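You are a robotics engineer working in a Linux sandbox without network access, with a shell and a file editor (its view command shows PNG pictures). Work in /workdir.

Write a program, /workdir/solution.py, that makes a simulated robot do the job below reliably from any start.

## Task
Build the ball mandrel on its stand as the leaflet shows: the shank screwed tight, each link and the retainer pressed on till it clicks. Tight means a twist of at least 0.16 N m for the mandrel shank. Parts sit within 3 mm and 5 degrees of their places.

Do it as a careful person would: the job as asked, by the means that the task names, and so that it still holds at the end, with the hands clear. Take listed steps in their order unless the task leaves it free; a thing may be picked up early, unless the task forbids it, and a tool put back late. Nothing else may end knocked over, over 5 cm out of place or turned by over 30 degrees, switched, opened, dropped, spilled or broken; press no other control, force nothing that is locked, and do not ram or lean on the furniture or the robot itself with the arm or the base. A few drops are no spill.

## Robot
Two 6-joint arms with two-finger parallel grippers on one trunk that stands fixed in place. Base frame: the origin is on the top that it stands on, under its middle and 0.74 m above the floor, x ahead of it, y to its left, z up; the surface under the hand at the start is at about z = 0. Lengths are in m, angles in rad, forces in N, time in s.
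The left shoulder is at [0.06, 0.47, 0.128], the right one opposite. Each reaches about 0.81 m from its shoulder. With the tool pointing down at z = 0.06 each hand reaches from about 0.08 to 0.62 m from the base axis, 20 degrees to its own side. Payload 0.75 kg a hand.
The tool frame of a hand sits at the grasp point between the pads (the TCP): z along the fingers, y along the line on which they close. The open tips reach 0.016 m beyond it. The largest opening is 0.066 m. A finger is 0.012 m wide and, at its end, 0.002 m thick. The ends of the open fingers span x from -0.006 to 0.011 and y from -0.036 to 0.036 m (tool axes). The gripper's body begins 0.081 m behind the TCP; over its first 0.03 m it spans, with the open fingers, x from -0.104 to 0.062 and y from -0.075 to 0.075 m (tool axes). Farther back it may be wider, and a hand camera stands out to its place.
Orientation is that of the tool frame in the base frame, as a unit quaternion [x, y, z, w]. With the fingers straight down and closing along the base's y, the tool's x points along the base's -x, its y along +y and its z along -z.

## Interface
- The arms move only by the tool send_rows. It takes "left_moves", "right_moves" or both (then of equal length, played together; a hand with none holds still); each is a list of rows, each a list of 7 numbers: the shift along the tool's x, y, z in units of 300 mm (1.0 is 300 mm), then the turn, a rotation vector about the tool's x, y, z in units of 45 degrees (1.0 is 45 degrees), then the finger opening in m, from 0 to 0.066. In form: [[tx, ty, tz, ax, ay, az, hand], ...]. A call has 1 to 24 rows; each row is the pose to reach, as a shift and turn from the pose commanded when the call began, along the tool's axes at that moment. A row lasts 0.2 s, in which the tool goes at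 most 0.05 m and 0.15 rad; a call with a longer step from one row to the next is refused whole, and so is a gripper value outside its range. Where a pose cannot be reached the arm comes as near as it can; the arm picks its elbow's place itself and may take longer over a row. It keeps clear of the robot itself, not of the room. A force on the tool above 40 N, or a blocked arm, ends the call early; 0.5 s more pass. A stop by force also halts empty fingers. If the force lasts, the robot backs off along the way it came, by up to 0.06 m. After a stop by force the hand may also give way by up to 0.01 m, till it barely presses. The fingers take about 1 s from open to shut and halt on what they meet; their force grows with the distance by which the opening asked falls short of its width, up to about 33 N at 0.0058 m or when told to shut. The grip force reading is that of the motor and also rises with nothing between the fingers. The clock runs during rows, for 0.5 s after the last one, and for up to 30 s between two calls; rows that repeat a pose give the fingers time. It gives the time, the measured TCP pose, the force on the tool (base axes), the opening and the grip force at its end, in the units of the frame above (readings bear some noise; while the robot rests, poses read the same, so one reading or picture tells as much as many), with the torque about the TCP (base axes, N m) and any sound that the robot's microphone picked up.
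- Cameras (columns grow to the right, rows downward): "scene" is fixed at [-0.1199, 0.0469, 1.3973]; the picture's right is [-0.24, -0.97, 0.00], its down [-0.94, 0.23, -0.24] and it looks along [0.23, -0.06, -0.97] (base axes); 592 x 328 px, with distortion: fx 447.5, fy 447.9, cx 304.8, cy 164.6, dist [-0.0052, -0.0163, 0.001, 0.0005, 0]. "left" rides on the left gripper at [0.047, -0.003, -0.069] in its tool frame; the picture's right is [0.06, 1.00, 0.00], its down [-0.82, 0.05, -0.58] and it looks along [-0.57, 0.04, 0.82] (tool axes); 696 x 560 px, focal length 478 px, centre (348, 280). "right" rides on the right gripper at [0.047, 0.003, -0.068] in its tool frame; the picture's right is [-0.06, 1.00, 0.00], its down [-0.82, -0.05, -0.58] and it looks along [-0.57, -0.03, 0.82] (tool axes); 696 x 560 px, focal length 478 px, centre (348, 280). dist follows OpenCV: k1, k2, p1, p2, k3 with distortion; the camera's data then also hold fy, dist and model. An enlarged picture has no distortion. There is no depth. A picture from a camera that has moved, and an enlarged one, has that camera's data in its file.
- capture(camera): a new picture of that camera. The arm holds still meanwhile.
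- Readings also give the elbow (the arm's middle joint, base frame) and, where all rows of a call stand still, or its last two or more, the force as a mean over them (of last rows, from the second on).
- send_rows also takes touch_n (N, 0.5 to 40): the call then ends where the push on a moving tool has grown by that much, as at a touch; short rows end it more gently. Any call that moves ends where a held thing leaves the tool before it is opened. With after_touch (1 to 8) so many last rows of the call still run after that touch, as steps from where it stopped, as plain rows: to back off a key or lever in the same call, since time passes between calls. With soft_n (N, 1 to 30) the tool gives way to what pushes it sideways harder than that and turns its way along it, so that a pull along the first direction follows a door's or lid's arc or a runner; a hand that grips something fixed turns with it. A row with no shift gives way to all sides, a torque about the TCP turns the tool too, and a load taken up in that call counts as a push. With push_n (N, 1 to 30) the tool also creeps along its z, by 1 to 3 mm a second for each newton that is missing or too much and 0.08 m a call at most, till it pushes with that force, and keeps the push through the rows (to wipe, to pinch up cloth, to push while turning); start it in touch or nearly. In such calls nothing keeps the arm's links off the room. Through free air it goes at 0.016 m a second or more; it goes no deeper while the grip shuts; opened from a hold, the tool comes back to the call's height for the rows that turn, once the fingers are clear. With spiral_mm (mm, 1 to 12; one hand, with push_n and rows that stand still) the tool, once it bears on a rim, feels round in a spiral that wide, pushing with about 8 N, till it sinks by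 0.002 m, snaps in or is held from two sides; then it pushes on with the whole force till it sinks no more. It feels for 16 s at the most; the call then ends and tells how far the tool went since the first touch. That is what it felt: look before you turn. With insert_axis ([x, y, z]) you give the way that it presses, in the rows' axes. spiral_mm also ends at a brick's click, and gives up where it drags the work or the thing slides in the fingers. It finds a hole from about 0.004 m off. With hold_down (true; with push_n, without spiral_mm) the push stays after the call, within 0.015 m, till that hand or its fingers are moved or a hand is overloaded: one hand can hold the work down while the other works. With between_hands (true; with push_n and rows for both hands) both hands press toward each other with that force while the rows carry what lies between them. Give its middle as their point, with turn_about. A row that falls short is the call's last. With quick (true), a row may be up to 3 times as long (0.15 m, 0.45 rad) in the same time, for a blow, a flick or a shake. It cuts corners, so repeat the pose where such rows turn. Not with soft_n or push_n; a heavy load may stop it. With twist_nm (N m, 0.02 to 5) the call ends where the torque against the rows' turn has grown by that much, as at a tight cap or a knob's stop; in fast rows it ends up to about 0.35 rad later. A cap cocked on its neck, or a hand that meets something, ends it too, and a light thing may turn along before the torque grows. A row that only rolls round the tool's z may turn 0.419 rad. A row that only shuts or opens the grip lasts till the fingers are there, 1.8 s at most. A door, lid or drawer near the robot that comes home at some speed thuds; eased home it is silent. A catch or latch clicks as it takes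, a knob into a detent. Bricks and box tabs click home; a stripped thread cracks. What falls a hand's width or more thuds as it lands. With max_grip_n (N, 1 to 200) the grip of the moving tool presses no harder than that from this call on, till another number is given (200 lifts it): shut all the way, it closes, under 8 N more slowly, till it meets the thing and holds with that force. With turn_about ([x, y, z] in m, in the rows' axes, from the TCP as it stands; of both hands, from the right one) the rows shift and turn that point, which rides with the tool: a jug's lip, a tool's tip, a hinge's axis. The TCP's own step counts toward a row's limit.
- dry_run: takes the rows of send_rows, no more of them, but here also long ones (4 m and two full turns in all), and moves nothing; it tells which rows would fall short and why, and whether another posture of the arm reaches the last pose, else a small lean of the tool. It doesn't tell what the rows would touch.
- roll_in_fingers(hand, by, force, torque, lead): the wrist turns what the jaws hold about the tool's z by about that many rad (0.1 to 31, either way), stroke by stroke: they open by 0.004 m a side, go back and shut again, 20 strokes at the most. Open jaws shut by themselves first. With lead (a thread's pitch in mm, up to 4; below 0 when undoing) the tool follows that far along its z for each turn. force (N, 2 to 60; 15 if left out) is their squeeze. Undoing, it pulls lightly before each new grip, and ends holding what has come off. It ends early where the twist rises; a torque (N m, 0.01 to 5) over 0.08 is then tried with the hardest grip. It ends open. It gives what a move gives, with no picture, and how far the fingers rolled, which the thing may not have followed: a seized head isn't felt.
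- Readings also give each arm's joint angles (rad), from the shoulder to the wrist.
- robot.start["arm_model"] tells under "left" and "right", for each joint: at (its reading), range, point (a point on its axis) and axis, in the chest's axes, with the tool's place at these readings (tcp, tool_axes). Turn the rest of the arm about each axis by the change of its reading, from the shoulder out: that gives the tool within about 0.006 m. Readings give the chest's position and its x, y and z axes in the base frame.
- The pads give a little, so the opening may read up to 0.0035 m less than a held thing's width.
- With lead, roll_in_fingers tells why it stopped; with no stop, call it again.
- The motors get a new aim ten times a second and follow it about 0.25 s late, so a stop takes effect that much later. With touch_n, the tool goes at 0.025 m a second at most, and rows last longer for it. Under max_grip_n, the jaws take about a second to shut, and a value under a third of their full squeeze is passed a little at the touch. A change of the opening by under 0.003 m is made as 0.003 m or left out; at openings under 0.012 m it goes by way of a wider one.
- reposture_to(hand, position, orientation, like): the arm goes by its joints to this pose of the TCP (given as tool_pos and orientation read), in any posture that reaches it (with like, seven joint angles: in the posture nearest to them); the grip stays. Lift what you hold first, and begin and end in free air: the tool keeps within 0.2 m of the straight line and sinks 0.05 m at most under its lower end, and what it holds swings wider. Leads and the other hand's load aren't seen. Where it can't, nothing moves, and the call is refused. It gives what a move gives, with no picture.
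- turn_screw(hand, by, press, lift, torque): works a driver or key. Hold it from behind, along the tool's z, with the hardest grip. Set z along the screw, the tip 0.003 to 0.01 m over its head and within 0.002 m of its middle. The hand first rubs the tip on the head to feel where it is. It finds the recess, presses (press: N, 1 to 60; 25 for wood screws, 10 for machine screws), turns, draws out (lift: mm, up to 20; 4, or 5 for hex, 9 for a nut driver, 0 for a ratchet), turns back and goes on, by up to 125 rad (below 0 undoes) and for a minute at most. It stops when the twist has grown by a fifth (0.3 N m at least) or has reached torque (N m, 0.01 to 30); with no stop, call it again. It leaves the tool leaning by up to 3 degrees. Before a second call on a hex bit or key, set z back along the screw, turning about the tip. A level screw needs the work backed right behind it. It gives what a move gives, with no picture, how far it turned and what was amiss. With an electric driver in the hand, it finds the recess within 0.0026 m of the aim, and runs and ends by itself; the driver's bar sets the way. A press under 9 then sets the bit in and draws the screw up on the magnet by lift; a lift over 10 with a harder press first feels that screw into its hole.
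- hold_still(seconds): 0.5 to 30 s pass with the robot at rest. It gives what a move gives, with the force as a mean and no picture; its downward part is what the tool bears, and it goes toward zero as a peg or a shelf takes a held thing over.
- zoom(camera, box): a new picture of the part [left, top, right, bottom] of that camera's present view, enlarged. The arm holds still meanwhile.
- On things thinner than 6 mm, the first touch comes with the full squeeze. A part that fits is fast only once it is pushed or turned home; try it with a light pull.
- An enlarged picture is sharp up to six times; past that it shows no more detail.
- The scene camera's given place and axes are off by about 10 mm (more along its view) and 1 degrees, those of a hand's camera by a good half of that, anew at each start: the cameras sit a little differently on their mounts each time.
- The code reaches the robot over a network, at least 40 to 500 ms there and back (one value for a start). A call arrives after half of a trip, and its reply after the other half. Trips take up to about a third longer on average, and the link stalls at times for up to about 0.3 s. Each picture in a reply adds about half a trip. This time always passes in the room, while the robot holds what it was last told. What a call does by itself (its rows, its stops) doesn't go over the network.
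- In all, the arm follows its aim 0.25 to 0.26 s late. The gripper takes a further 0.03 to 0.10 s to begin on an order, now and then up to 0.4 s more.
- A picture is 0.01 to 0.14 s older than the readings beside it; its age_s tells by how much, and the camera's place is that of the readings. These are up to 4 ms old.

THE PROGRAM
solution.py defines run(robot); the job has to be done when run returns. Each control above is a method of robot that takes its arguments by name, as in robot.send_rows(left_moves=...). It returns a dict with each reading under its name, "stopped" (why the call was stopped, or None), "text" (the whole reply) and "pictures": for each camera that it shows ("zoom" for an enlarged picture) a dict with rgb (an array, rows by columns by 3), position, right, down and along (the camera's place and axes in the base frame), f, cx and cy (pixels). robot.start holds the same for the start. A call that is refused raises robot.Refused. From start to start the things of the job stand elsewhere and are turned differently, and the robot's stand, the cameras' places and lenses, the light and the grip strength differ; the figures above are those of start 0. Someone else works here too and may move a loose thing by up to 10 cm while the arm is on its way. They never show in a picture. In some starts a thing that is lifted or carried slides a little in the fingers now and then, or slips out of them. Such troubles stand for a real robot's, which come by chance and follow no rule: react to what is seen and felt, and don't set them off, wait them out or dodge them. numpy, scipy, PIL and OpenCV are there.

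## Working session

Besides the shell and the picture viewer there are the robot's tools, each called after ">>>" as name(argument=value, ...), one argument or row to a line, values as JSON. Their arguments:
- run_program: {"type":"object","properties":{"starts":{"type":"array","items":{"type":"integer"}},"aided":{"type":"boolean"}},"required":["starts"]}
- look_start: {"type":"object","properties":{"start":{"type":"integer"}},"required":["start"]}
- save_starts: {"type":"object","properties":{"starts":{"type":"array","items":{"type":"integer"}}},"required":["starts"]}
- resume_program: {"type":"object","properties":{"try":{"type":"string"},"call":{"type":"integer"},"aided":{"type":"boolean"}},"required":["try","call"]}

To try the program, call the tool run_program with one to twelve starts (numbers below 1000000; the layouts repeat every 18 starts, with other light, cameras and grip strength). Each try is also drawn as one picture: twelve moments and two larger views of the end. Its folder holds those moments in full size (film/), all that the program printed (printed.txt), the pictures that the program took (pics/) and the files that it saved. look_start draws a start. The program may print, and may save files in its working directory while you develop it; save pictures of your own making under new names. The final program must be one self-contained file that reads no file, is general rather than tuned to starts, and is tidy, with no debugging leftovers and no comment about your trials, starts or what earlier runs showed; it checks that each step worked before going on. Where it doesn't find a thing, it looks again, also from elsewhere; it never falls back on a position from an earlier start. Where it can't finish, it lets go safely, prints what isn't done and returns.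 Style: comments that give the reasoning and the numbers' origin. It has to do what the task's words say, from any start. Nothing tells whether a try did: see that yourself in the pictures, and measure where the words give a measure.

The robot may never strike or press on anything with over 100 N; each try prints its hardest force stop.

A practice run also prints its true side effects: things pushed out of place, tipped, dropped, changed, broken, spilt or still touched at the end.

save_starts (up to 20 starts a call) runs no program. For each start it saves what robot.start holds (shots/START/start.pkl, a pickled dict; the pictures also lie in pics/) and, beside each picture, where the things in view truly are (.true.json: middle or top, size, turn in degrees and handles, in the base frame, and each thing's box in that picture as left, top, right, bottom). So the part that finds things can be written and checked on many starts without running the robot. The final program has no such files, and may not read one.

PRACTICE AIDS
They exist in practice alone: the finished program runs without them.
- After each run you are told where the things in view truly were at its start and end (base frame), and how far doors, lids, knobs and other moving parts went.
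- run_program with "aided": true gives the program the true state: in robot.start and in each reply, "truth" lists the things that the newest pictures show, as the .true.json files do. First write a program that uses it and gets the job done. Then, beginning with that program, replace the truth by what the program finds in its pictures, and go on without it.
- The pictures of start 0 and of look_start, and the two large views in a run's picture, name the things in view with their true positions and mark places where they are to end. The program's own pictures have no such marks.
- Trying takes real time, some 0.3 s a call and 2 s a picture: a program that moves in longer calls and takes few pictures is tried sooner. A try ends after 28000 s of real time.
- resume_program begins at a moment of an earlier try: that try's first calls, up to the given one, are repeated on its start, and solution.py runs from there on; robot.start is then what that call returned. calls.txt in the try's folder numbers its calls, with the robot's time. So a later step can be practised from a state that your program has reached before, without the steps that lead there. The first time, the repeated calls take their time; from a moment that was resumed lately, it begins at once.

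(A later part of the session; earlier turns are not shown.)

View /workdir/tmp/a.png

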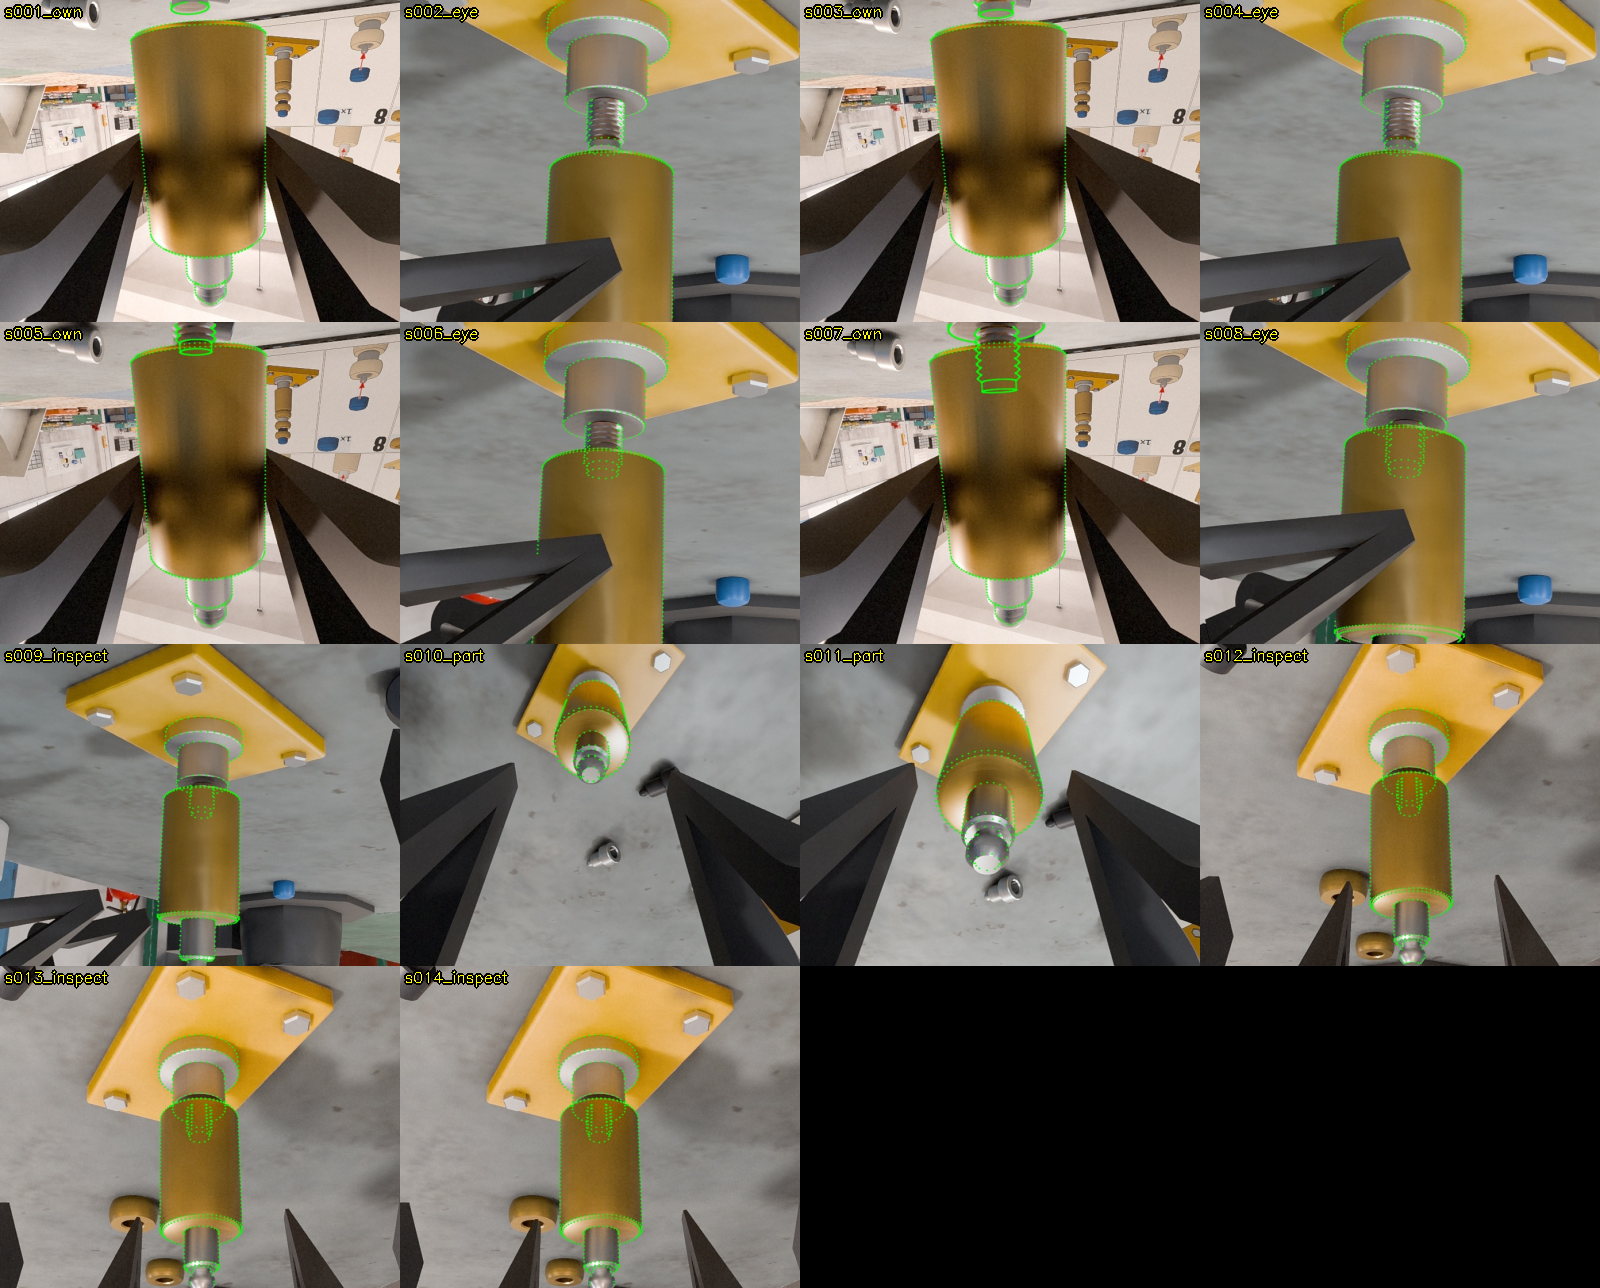

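```bash
cd /workdir && ls -la . src dev runs && wc -l src/*.py dev/*.py && cat src/a_geom.py src/b_shapes.py
```

```text
.:
total 100
drwxr-xr-x 10 agent agent  4096 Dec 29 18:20 .
drwxr-xr-x 22 root  root   4096 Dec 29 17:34 ..
drwxr-xr-x  2 agent agent  4096 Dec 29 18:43 __pycache__
drwxr-xr-x  2 agent agent  4096 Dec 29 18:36 dev
drwxr-xr-x  2 agent agent  4096 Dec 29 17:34 pics
drwxr-xr-x 17 agent agent  4096 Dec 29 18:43 runs
drwxr-xr-x 20 agent agent  4096 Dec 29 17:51 shots
-rw-r--r--  1 agent agent 58480 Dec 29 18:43 solution.py
drwxr-xr-x  2 agent agent  4096 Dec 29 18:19 src
drwxr-xr-x  3 agent agent  4096 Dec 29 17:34 start0
drwxr-xr-x  2 agent agent  4096 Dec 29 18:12 tmp

dev:
total 120
drwxr-xr-x  2 agent agent  4096 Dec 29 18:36 .
drwxr-xr-x 10 agent agent  4096 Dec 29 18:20 ..
-rw-r--r--  1 agent agent  1729 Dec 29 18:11 an1.py
-rw-r--r--  1 agent agent  1586 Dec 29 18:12 an2.py
-rw-r--r--  1 agent agent   928 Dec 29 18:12 an3.py
-rw-r--r--  1 agent agent  1073 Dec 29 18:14 an4.py
-rw-r--r--  1 agent agent  1066 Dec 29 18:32 an4b.py
-rw-r--r--  1 agent agent   924 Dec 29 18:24 an5.py
-rw-r--r--  1 agent agent  1072 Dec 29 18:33 an6.py
-rw-r--r--  1 agent agent  2239 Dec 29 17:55 base0.py
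-rw-r--r--  1 agent agent  2271 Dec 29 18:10 exp1.py
-rw-r--r--  1 agent agent 14003 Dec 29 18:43 exp2.py
-rw-r--r--  1 agent agent  1527 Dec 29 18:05 fit2.py
-rw-r--r--  1 agent agent  3445 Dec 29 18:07 fitfing.py
-rw-r--r--  1 agent agent  2983 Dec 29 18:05 fitlink.py
-rw-r--r--  1 agent agent  3006 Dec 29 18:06 fitstand.py
-rw-r--r--  1 agent agent  2738 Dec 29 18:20 harness.py
-rw-r--r--  1 agent agent  1022 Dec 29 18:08 kin0.py
-rw-r--r--  1 agent agent  1501 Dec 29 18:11 lib.py
-rwxr-xr-x  1 agent agent   118 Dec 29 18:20 mk.sh
-rw-r--r--  1 agent agent   866 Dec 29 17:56 mont.py
-rw-r--r--  1 agent agent   261 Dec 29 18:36 off.py
-rw-r--r--  1 agent agent   796 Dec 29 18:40 run2.py
-rw-r--r--  1 agent agent   819 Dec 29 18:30 run3.py
-rw-r--r--  1 agent agent   437 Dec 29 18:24 snaps.py
-rw-r--r--  1 agent agent  4249 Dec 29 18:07 vis0.py

runs:
total 68
drwxr-xr-x 17 agent agent 4096 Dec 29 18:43 .
drwxr-xr-x 10 agent agent 4096 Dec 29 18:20 ..
drwxr-xr-x  3 agent agent 4096 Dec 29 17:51 002_start1
drwxr-xr-x  4 agent agent 4096 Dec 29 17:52 003_start16
drwxr-xr-x  4 agent agent 4096 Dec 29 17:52 003_start2
drwxr-xr-x  4 agent agent 4096 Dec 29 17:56 004_start0
drwxr-xr-x  4 agent agent 4096 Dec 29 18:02 005_start0
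drwxr-xr-x  4 agent agent 4096 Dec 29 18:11 006_start0
drwxr-xr-x  4 agent agent 4096 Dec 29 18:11 006_start12
drwxr-xr-x  4 agent agent 4096 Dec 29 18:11 006_start9
drwxr-xr-x  4 agent agent 4096 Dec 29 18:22 007_start0
drwxr-xr-x  4 agent agent 4096 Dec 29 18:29 008_start0
drwxr-xr-x  4 agent agent 4096 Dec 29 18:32 009_start0
drwxr-xr-x  4 agent agent 4096 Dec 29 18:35 010_start0
drwxr-xr-x  4 agent agent 4096 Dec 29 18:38 011_start0
drwxr-xr-x  4 agent agent 4096 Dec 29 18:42 012_start0
drwxr-xr-x  4 agent agent 4096 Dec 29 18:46 013_start0

src:
total 60
drwxr-xr-x  2 agent agent  4096 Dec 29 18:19 .
drwxr-xr-x 10 agent agent  4096 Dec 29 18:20 ..
-rw-r--r--  1 agent agent  2259 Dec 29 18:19 a_geom.py
-rw-r--r--  1 agent agent  9181 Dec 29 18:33 b_shapes.py
-rw-r--r--  1 agent agent  9486 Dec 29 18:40 c_vision.py
-rw-r--r--  1 agent agent  3374 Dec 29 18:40 d_chain.py
-rw-r--r--  1 agent agent 10628 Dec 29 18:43 e_arm.py
-rw-r--r--  1 agent agent  6015 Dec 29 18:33 f_room.py
   97 src/a_geom.py
  192 src/b_shapes.py
  179 src/c_vision.py
   66 src/d_chain.py
  199 src/e_arm.py
  139 src/f_room.py
   27 dev/an1.py
   27 dev/an2.py
   14 dev/an3.py
   17 dev/an4.py
   17 dev/an4b.py
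   14 dev/an5.py
   18 dev/an6.py
   39 dev/base0.py
   32 dev/exp1.py
  187 dev/exp2.py
   18 dev/fit2.py
   64 dev/fitfing.py
   43 dev/fitlink.py
   46 dev/fitstand.py
   54 dev/harness.py
   22 dev/kin0.py
   26 dev/lib.py
   12 dev/mont.py
    6 dev/off.py
   13 dev/run2.py
   12 dev/run3.py
    6 dev/snaps.py
   70 dev/vis0.py
 1656 total
from itertools import islice

import cv2
import numpy as np
from scipy.optimize import least_squares
from scipy.spatial import ConvexHull
from scipy.spatial.distance import cdist
from scipy.spatial.transform import Rotation

MM = 1e-3
DEG = np.pi / 180
X, Y, UP = np.eye(3)


class Trouble(Exception):
    """A step did not work out; the message says what was seen or felt."""


# ---------------------------------------------------------------- poses (4 x 4 matrices)

def unit(v):
    v = np.asarray(v, float)
    return v / np.maximum(np.linalg.norm(v, axis=-1, keepdims=True), 1e-12)


def norm(v):
    return float(np.linalg.norm(v))


def rot(vector):
    return Rotation.from_rotvec(vector).as_matrix()


def rotvec(matrix):
    return Rotation.from_matrix(matrix[:3, :3]).as_rotvec()


def frame(place=(0, 0, 0), axes=np.eye(3)):
    pose = np.eye(4)
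    pose[:3, :3], pose[:3, 3] = axes, place
    return pose


def inv(pose):
    return frame(-pose[:3, :3].T @ pose[:3, 3], pose[:3, :3].T)


def put(pose, points):
    return np.asarray(points, float) @ pose[:3, :3].T + pose[:3, 3]


def put_balls(pose, balls):
    return np.c_[put(pose, balls[:, :3]), balls[:, 3]]


def shifted(pose, by):
    return frame(by) @ pose


def turned(pose, by, about):
    return frame(about - rot(by) @ about, rot(by)) @ pose


def swing(a, b):
    """The shortest turn that takes direction a to direction b."""
    axis = np.cross(a, b)
    if norm(axis) < 1e-9 and np.dot(a, b) < 0:
        return np.pi * unit(np.cross(a, [0.3, 0.9, 0.1]))
    return unit(axis) * np.arctan2(norm(axis), np.dot(a, b))


def gap(goal, pose):
    """Shift and turn (base axes) that lead from pose to goal."""
    return np.r_[goal[:3, 3] - pose[:3, 3], rotvec(goal @ inv(pose))]


def moved(pose, step):
    return frame(pose[:3, 3] + step[:3], rot(step[3:]) @ pose[:3, :3])


def heading(angle):
    return np.array([np.cos(angle), np.sin(angle), 0.0])


def bearing(v):
    return float(np.arctan2(v[1], v[0]))


def wrap(angle):
    return (angle + np.pi) % (2 * np.pi) - np.pi


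def tool_axes(yaw, pitch):
    """Fingers down, then pitched toward the heading yaw; the hand camera trails behind them."""
    return rot(yaw * UP) @ rot(-pitch * Y) @ np.diag([-1.0, 1.0, -1.0])


# ---------------------------------------------------------------- shapes
# A shape gives the edges that an eye sees of it, and tells which points it hides.

class Lathe:
    """A turned body. Its profile lists (radius, height) in mm, from the bottom round the
    outside to the top; a third entry marks a corner that shows no line (smooth shading)."""

    CELL = 0.1 * MM

    def __init__(self, profile):
        self.r, self.z = np.array([p[:2] for p in profile], float).T * MM
        self.sharp = np.array([len(p) == 2 for p in profile])
        self.radius, self.height = self.r.max(), self.z.max()
        self.middle = np.array([0, 0, (self.z.min() + self.height) / 2])
        corners = np.round(np.c_[self.r, self.z - self.z.min()] / self.CELL).astype(np.int32) + [0, 2]
        corners[corners[:, 0] == 0, 0] = -3
        solid = np.zeros(corners.max(0)[::-1] + 3, np.uint8)
        # Shrunk by a cell, so that a point on the surface does not hide itself.
        self.solid = cv2.erode(cv2.fillPoly(solid, [corners], 1), np.ones((3, 3), np.uint8)) > 0
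        # Its bulk as a row of balls (x, y, z, radius) along the axis.
        rows = np.linspace(0, len(solid), 2 * int(self.height / 0.012 + 1) + 1).astype(int)[1::2]
        self.balls = np.array([[0, 0, self.z.min() + row * self.CELL,
                                np.flatnonzero(self.solid[row]).max() * self.CELL + MM] for row in rows])

    def edges(self, eye, spacing):
        r, z = self.r, self.z
        dr, dz = np.diff(r), np.diff(z)
        away, height = np.hypot(eye[0], eye[1]), eye[2]
        points, tangents = [], []
        for k in np.flatnonzero(r > 0):
            count = max(8, int(2 * np.pi * r[k] / spacing))
            phi = (np.arange(count) + 0.5) * 2 * np.pi / count
            before, after = (dz[j] * (away * np.cos(phi) - r[j]) > dr[j] * (height - z[j])
                             for j in (max(k - 1, 0), min(k, len(dr) - 1)))
            phi = phi[(before | after) if self.sharp[k] else (before ^ after)]
            points.append(np.c_[r[k] * np.cos(phi), r[k] * np.sin(phi), z[k] + 0 * phi])
            tangents.append(np.c_[-np.sin(phi), np.cos(phi), 0 * phi])
        for k in np.flatnonzero(dz > 0):
            # Outline of a cone: where its surface turns away from the eye.
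            cos = (r[k] - dr[k] * (z[k] - height) / dz[k]) / max(away, 1e-9)
            count = int(np.hypot(dr[k], dz[k]) / spacing + 0.5)
            if abs(cos) < 1 and count:
                t = (np.arange(count)[:, None] + 0.5) / count
                for side in (-1, 1):
                    out = np.array([cos, side * np.sqrt(1 - cos * cos), 0])
                    points.append((r[k] + t * dr[k]) * out + (z[k] + t * dz[k]) * UP)
                    tangents.append(np.tile(unit(dr[k] * out + dz[k] * UP), (count, 1)))
        spin = rot(bearing(eye) * UP).T
        points, tangents = np.vstack(points) @ spin, np.vstack(tangents) @ spin
        seen = ~self.hides(eye, points)
        return points[seen], tangents[seen]

    def hides(self, eye, points):
        way = unit(eye - points)
        # Fine steps off the point itself, even ones through the body's bounding ball.
        reach = np.hypot(self.radius, self.height - self.middle[2])
        through = ((self.middle - points) * way).sum(1)[:, None] + np.linspace(-reach, reach, 30)
        steps = np.c_[np.tile(np.geomspace(0.4, 6, 8) * MM, (len(points), 1)), through]
        steps = np.clip(steps, 0.4 * MM, np.linalg.norm(eye - points, axis=1)[:, None])
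        on_ray = points[:, None] + steps[..., None] * way[:, None]
        rows = np.round((on_ray[..., 2] - self.z.min()) / self.CELL).astype(int) + 2
        cols = np.round(np.hypot(on_ray[..., 0], on_ray[..., 1]) / self.CELL).astype(int)
        last_row, last_col = np.array(self.solid.shape) - 1
        return self.solid[np.clip(rows, 0, last_row), np.minimum(cols, last_col)].any(1)


def along_lines(corners, spacing):
    """Points and tangents along an open line through the corners."""
    points, tangents = [], []
    for a, b in zip(corners[:-1], corners[1:]):
        count = max(1, int(norm(b - a) / spacing + 0.5))
        points.append(a + (np.arange(count)[:, None] + 0.5) / count * (b - a))
        tangents.append(np.tile(unit(b - a), (count, 1)))
    return np.vstack(points), np.vstack(tangents)


class Lines:
    """Edges that are seen from every side."""

    def __init__(self, *lines):
        self.lines = lines

    def edges(self, eye, spacing):
        return tuple(map(np.vstack, zip(*(along_lines(line, spacing) for line in self.lines))))

    def hides(self, eye, points):
        return np.zeros(len(points), bool)


class Block:
    """A convex body that only hides."""

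    def __init__(self, corners):
        self.planes = ConvexHull(corners).equations

    def edges(self, eye, spacing):
        return np.zeros((0, 3)), np.zeros((0, 3))

    def hides(self, eye, points):
        start = points @ self.planes[:, :3].T + self.planes[:, 3]
        rate = (eye - points) @ self.planes[:, :3].T
        cross = -start / np.where(abs(rate) < 1e-12, 1e-12, rate)
        enter = np.where(rate < 0, cross, 0).max(1)
        leave = np.where(rate >= 0, cross, 1).min(1)
        return np.maximum(enter, 0) < np.minimum(leave, 1)


class Plate(Lines):
    """The stand's plate, 80 x 120 x 12 mm. Its rounded rims show no crisp line, so only the
    outline counts: 1 mm over the foot of the sides that face the eye, 1 mm under the top of the others."""

    def __init__(self):
        super().__init__(np.array([[-40, -60, 1], [40, -60, 1], [40, 60, 1], [-40, 60, 1], [-40, -60, 1]]) * MM)

    def edges(self, eye, spacing):
        points, tangents = super().edges(eye, 2 * spacing)
        faces_eye = ((eye - points) * np.cross(tangents, UP)).sum(1) > 0
        points[~faces_eye, 2] = 11.2 * MM
        return points, tangents


class Group:
    """Shapes at fixed poses in one frame, which hide each other."""

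    def __init__(self, members):
        self.members = list(members)

    def edges(self, eye, spacing):
        found = []
        for shape, pose in self.members:
            points, tangents = shape.edges(put(inv(pose), eye), spacing)
            points, tangents = put(pose, points), tangents @ pose[:3, :3].T
            seen = ~Group(m for m in self.members if m[1] is not pose).hides(eye, points)
            found.append((points[seen], tangents[seen]))
        return tuple(map(np.vstack, zip(*found)))

    def hides(self, eye, points):
        hidden = np.zeros(len(points), bool)
        for shape, pose in self.members if len(points) else ():
            back = inv(pose)
            hidden |= shape.hides(put(back, eye), put(back, points))
        return hidden


# The parts' profiles, measured from close pictures of them.
SOFT = "smooth"


def pin(foot, ball):
    """The 16 mm shaft that takes a ball, and the ball end (of that radius) on top of it."""
    return [(8, foot), (8, foot + 16.8), (6.8, foot + 18), (0.72 * ball, foot + 18),
            (0.72 * ball, foot + 20, SOFT), (ball, foot + 22.5, SOFT), (ball, foot + 25, SOFT),
            (0.6 * ball, foot + 28), (0, foot + 28)]


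def link(socket, ball):
    return Lathe([(0, 11), (socket, 11, SOFT), (socket, 1.2), (socket + 1.1, 0), (11.1, 0), (12, 0.9),
                  (12, 13.1), (11.1, 14)] + pin(14, ball))


SHAPES = {
    "shank": Lathe([(0, 18), (6.3, 18, SOFT), (6.3, 1.1), (7.4, 0), (18, 0), (19, 1), (19, 59), (18, 60)]
                   + pin(60, 5.5)),
    "steel link": link(6.0, 5.0),
    "black link": link(5.3, 4.0),
    "ball": Lathe([(8.2, 16, SOFT), (8.2, 1), (9.2, 0), (16.7, 0), (18.1, 4.1, SOFT), (18.65, 8.5, SOFT),
                   (18.1, 12.9, SOFT), (16.7, 17), (9.2, 17), (8.2, 16)]),
    "retainer": Lathe([(0, 11), (4.3, 11, SOFT), (4.3, 1), (5.3, 0), (12, 0), (12, 12.5, SOFT), (10.5, 16),
                       (6, 17.5, SOFT), (0, 18)]),
}
POST_TOP, STUD_TOP = 40 * MM, 56 * MM
THREAD = [(6 if k % 2 else 4.9, 40 + 0.96 * k, SOFT) for k in range(14)]
POST = Lathe([(0, 12), (20, 12), (20, 20), (13, 22), (13, 40)] + THREAD + [(4.9, 53.5), (4.9, 56), (0, 56)])
HEXAGON = np.array([heading(k * np.pi / 3) for k in range(7)]) * 7.1 * MM
BOLTS = Lines(*(HEXAGON + np.array([x, y, 16]) * MM for x in (-27, 27) for y in (-47, 47)))
STAND = Group([(Plate(), frame()), (BOLTS, frame()), (POST, frame())])

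# The leaflet is a page that leans back on a strut; its y axis points to the back.
LEAFLET_BULK = np.array([[x, y, z] for x in (-210, 210) for y, z in ((-97, 0), (97, 0), (42, 265), (50, 265))]) * MM

# One finger in tool axes (mm; y from half the opening): its outline as the hand camera sees
# it, and the corners of its bulk.
FINGER_OUTLINE = np.array([[13.5, 12.2, -8.3], [8.5, 1.5, 16.2], [8.7, -0.1, 15.9], [-1.2, -0.1, 15.9],
                           [-17.1, 4.9, -22.5]]) * MM
FINGER_BULK = np.array([[9, -0.3, 16.5], [9, 1.9, 16.5], [-1.6, -0.3, 16.5], [-1.6, 1.9, 16.5],
                        [24, 5, -55], [23, 32, -55], [-31, 8, -55], [-28, 32, -55]]) * MM


def both_fingers(corners, opening):
    return [(corners + opening / 2 * Y) * [1, side, 1] for side in (-1, 1)]
```

```bash
cd /workdir && cat src/c_vision.py src/d_chain.py
```

```text
# ---------------------------------------------------------------- fitting shapes to pictures

class View:
    """A picture with its camera's pose (columns: right, down, along) and what blocks its sight."""

    def __init__(self, picture, pose=None):
        self.rgb, self.f = picture["rgb"], picture["f"]
        self.centre = np.array([picture["cx"], picture["cy"]]) - 0.5
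        if "dist" in picture:
            plain = np.array([[self.f, 0, self.centre[0]], [0, self.f, self.centre[1]], [0, 0, 1]])
            lens = plain.copy()
            lens[1, 1] = picture.get("fy", self.f)
            self.rgb = cv2.undistort(self.rgb, lens, np.array(picture["dist"], float), None, plain)
        self.pose = camera_pose(picture) if pose is None else pose
        self.size = np.array(self.rgb.shape[1::-1])
        self.smooth = cv2.GaussianBlur(self.rgb.astype(np.float32), (0, 0), 0.8)
        self.blockers = []
        self.maps = {}

    @property
    def eye(self):
        return self.pose[:3, 3]

    def depth(self, points):
        return (points - self.eye) @ self.pose[:3, 2]

    def project(self, points):
        local = (points - self.eye) @ self.pose[:3, :3]
        return self.centre + self.f * local[..., :2] / np.maximum(local[..., 2:], 1e-3)

    def ray(self, pixels):
        flat = (np.asarray(pixels, float) - self.centre) / self.f
        return np.concatenate([flat, np.ones_like(flat[..., :1])], -1) @ self.pose[:3, :3].T

    def on_level(self, pixels, height):
        ray = self.ray(pixels)
        return self.eye + ray * (height - self.eye[2]) / np.minimum(ray[..., 2:], -1e-3)

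    def inside(self, pixels, margin=3):
        return ((pixels > margin) & (pixels < self.size - 1 - margin)).all(-1)

    def clear(self, points):
        return ~Group(self.blockers).hides(self.eye, points)

    def colours(self, pixels):
        pixels = np.asarray(pixels, np.float32)
        flat = pixels.reshape(-1, 1, 2) if pixels.ndim < 3 else pixels
        found = cv2.remap(self.smooth, flat, None, cv2.INTER_LINEAR, borderMode=cv2.BORDER_REPLICATE)
        return found.reshape(pixels.shape[:-1] + (3,))

    def edge_maps(self, shrink):
        """For eight directions, how clearly an edge faces that way (0 to 1), at 1 / shrink size."""
        if shrink not in self.maps:
            small = cv2.resize(self.smooth, None, fx=1 / shrink, fy=1 / shrink, interpolation=cv2.INTER_AREA)
            dx, dy = (cv2.Sobel(small, cv2.CV_32F, k, 1 - k) / 8 for k in (1, 0))
            xx, yy, xy = (dx * dx).sum(2), (dy * dy).sum(2), (dx * dy).sum(2)
            power = (xx + yy) / (cv2.blur(small.mean(2), (7, 7)) + 25) ** 2
            strength, double = power / (power + 0.07 ** 2), np.arctan2(2 * xy, xx - yy)
            maps = np.array([strength * np.maximum(np.cos(double - k * np.pi / 4), 0) ** 2 for k in range(8)])
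            # Less the mean over all directions, so that mere clutter scores nothing.
            self.maps[shrink] = np.array([cv2.GaussianBlur(m, (0, 0), 0.8) for m in maps - maps.mean(0)],
                                         np.float32)
        return self.maps[shrink]


def camera_pose(picture):
    axes = np.array([picture[k] for k in ("right", "down", "along")], float).T
    return frame(picture["position"], Rotation.from_matrix(axes).as_matrix())


def outline(view, shape, pose, spacing, everything=False):
    """A shape's edge points in sight: places, pixels and the edges' normals in the picture."""
    points, tangents = shape.edges(put(inv(pose), view.eye), spacing)
    points, tangents = put(pose, points), tangents @ pose[:3, :3].T
    pixels = view.project(points)
    along = unit(view.project(points + 0.1 * MM * tangents) - pixels)
    keep = view.depth(points) > 0.02
    if not everything:
        keep &= view.inside(pixels) & view.clear(points)
    return points[keep], pixels[keep], along[keep, ::-1] * [1, -1]


def search(view, shape, poses, pivot, reach, grain):
    """Slides each of the poses across the picture by up to reach (m), in steps of about grain (m).
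    Gives (score, pose) for each, best first; the pivot (shape axes) keeps its depth."""
    found = []
    shrink = max(1, int(round(grain * view.f / view.depth(put(poses[0], pivot)))))
    maps = view.edge_maps(shrink)
    for pose in poses:
        middle = put(pose, pivot)
        depth = view.depth(middle)
        _, pixels, normals = outline(view, shape, pose, 1.5 * grain, everything=reach > 15 * MM)
        span = int(reach * view.f / max(depth, 0.02) / shrink) + 1
        total = np.zeros((2 * span + 1, 2 * span + 1), np.float32)
        faces = np.round(np.arctan2(normals[:, 1], normals[:, 0]) / (np.pi / 8)).astype(int) % 8
        for (u, v), k in zip(np.round((pixels + 0.5) / shrink - 0.5).astype(int) - span, faces):
            top, left = max(-v, 0), max(-u, 0)
            patch = maps[k, v + top:max(v + 2 * span + 1, 0), u + left:max(u + 2 * span + 1, 0)]
            total[top:top + patch.shape[0], left:left + patch.shape[1]] += patch
        v, u = np.unravel_index(total.argmax(), total.shape)
        by = view.pose[:3, :2] @ np.array([u - span, v - span]) * shrink * depth / view.f
        # The part is turned with the ray that leads to it, so that it looks the same there.
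        new = turned(shifted(pose, by), swing(middle - view.eye, middle + by - view.eye), middle + by)
        found.append((total[v, u] / max(len(pixels), 10), new))
    return sorted(found, key=lambda item: -item[0])


def nearest_edges(view, pixels, normals, width):
    """How far along each normal (px) the picture's nearest clear edge lies, and how clear it is."""
    steps = np.arange(-2.5 * width - 1.5, 2.5 * width + 1.6, 0.5)
    line = pixels[:, None] + steps[:, None] * normals[:, None]
    side = (normals[:, ::-1] * [1, -1])[:, None]
    strips = np.array([view.colours(line + k * side) for k in (-3, -1.5, 0, 1.5, 3)])
    colours = strips.mean(0)
    # Contrast relative to the brightness there, less what runs across the edge's direction.
    level = colours.mean((1, 2))[:, None] + 25
    slope = np.linalg.norm(np.gradient(colours, 0.5, axis=1), axis=2) / level
    aslant = np.linalg.norm(strips[3] - strips[1], axis=2) / 3 / level
    clarity = np.clip((slope - aslant - 0.015) / 0.05, 0, 1)
    peak = (slope[:, 1:-1] >= slope[:, :-2]) & (slope[:, 1:-1] > slope[:, 2:])
    merit = peak * (clarity * np.minimum(slope, 0.2) ** 0.5)[:, 1:-1] * np.exp(-0.5 * (steps[1:-1] / width) ** 2)
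    rows, best = np.arange(len(pixels)), merit.argmax(1) + 1
    before, at, after = (slope[rows, best + k] for k in (-1, 0, 1))
    fine = np.clip(0.5 * (before - after) / np.minimum(before - 2 * at + after, -1e-9), -0.5, 0.5)
    return steps[best] + 0.5 * fine, clarity[rows, best] * (merit.max(1) > 0)


class Fit:
    """A fitted pose. score is the share of edges found; weight is the inverse covariance, from the
    picture alone, of a shift and a turn about the point pivot (base frame)."""

    def __init__(self, pose, score, pivot, weight):
        self.pose, self.score, self.pivot, self.weight = pose, score, pivot, weight


def refine(view, shape, pose, pivot, prior, spread, spacing, widths=(5, 4, 3, 2, 1.5, 1.2, 1, 1)):
    """Pulls a pose onto the picture's edges. spread is the doubt about the prior pose: six
    deviations (base axes) of the pivot's place and of the turn."""
    belief = np.diag(1 / np.asarray(spread, float) ** 2)
    score, weight = 0.0, np.zeros((6, 6))
    for width in widths:
        points, pixels, normals = outline(view, shape, pose, spacing)
        if len(points) < 12:
            return Fit(pose, 0.0, put(pose, pivot), np.zeros((6, 6)))
        offsets, clarity = nearest_edges(view, pixels, normals, width)
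        middle = put(pose, pivot)
        plane = np.c_[normals * view.f, -((pixels - view.centre) * normals).sum(1)]
        pull = plane @ view.pose[:3, :3].T / view.depth(points)[:, None]
        slopes = np.c_[pull, np.cross(points - middle, pull)]
        back = np.r_[put(prior, pivot) - middle, rotvec(prior @ inv(pose))]
        step = np.zeros(6)
        for _ in range(4):
            # Neighbouring points share their errors: together they count as 60 of half a pixel.
            trust = clarity / (1 + ((offsets - slopes @ step) / (0.7 * width)) ** 2)
            trust *= min(1, 60 / len(points)) / (0.5 * width) ** 2
            weight = slopes.T @ (slopes * trust[:, None])
            step = np.linalg.solve(weight + belief, slopes.T @ (trust * offsets) + belief @ back)
        pose = shifted(turned(pose, step[3:], middle), step[:3])
        score = float(np.mean(clarity * (abs(offsets - slopes @ step) < 1.2)))
    return Fit(pose, score, put(pose, pivot), weight)


def locate(view, shape, guesses, pivot, reach, spread, tries=2):
    """The best fit of a shape within reach (m, across the picture) of any of the guessed poses."""
    grain = max(0.6 * MM, 2.5 * view.depth(put(guesses[0], pivot)) / view.f)
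    found = search(view, shape, guesses, pivot, reach, grain)
    return max((refine(view, shape, pose, pivot, pose, spread, 1.2 * grain) for _, pose in found[:tries]),
               key=lambda fit: fit.score)


def doubt(place, turn):
    return np.r_[np.broadcast_to(place, 3) * MM, np.broadcast_to(turn, 3) * DEG]


def at_depths(view, pose, pivot, steps):
    """The pose moved along its line of sight by each of the steps (mm)."""
    return [shifted(pose, unit(put(pose, pivot) - view.eye) * step * MM) for step in steps]


# ---------------------------------------------------------------- an arm's kinematics

class Chain:
    """The six joints that move, from robot.start["arm_model"], as they lie at zero readings:
    waist, shoulder and elbow place the wrist, where the axes of the last three meet."""

    MOVING = [0, 1, 3, 4, 5, 6]

    def __init__(self, model, chest):
        self.range = np.array(model["range"])[self.MOVING]
        axes, points, back = [], [], chest
        for j in self.MOVING:
            axes.append(np.round(back[:3, :3] @ model["axis"][j]))
            points.append(put(back, model["point"][j]))
            back = turned(back, -model["at"][j] * axes[-1], points[-1])
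        self.axes, self.points = np.array(axes), np.array(points)
        self.tool = frame(put(back, model["tcp"]))
        self.shoulder, elbow, self.wrist = self.points[[1, 2, 4]]
        self.upper, self.lean = norm(elbow - self.shoulder), np.arctan2(*(elbow - self.shoulder)[[0, 2]])
        self.fore, self.hand = norm(self.wrist - elbow), norm(self.tool[:3, 3] - self.wrist)

    def links(self, joints):
        """For each joint, how all beyond it has moved from the zero posture."""
        poses, pose = [], np.eye(4)
        for angle, axis, point in zip(joints, self.axes, self.points):
            turn = cv2.Rodrigues(angle * axis)[0]
            pose = pose @ frame(point - turn @ point, turn)
            poses.append(pose)
        return poses

    def forward(self, joints):
        return self.links(joints)[-1] @ self.tool

    def jacobian(self, joints, point=(0, 0, 0)):
        """How a point (tool axes) shifts and the tool turns with each joint."""
        links = self.links(joints)
        tcp = put(links[-1] @ self.tool, point)
        axes = np.array([link[:3, :3] @ axis for link, axis in zip(links, self.axes)])
        points = np.array([put(link, point) for link, point in zip(links, self.points)])
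        return np.c_[np.cross(axes, tcp - points), axes].T

    def inverse(self, pose, near=None):
        """Joints for a tool pose, elbow up; of the wrist's two ways the one nearer to near.
        None where the arm is too short."""
        wrist = pose[:3, 3] - self.hand * pose[:3, 2] - self.shoulder
        span = norm(wrist)
        cos = (span ** 2 - self.upper ** 2 - self.fore ** 2) / (2 * self.upper * self.fore)
        if abs(cos) >= 1:
            return None
        bend = np.arccos(cos)
        waist = bearing(wrist)
        shoulder = (np.arctan2(np.hypot(*wrist[:2]), wrist[2]) - self.lean
                    - np.arctan2(self.fore * np.sin(bend), self.upper + self.fore * cos))
        elbow = bend + self.lean
        rest = (cv2.Rodrigues(waist * UP)[0] @ cv2.Rodrigues((shoulder + elbow) * Y)[0]).T @ pose[:3, :3]
        roll, tilt = np.arctan2(rest[1, 2], rest[0, 2]), np.arccos(np.clip(rest[2, 2], -1, 1))
        spin = np.arctan2(rest[2, 1], -rest[2, 0])
        ways = np.array([[waist, shoulder, elbow, roll, tilt, spin],
                         [waist, shoulder, elbow, wrap(roll + np.pi), -tilt, wrap(spin + np.pi)]]) * self.axes.sum(1)
        return ways[0] if near is None else min(ways, key=lambda way: abs(way - near)[3:].sum())

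    def room(self, joints):
        """How far (rad) the joints are from their limits."""
        return float(np.minimum(joints - self.range[:, 0], self.range[:, 1] - joints).min())
```

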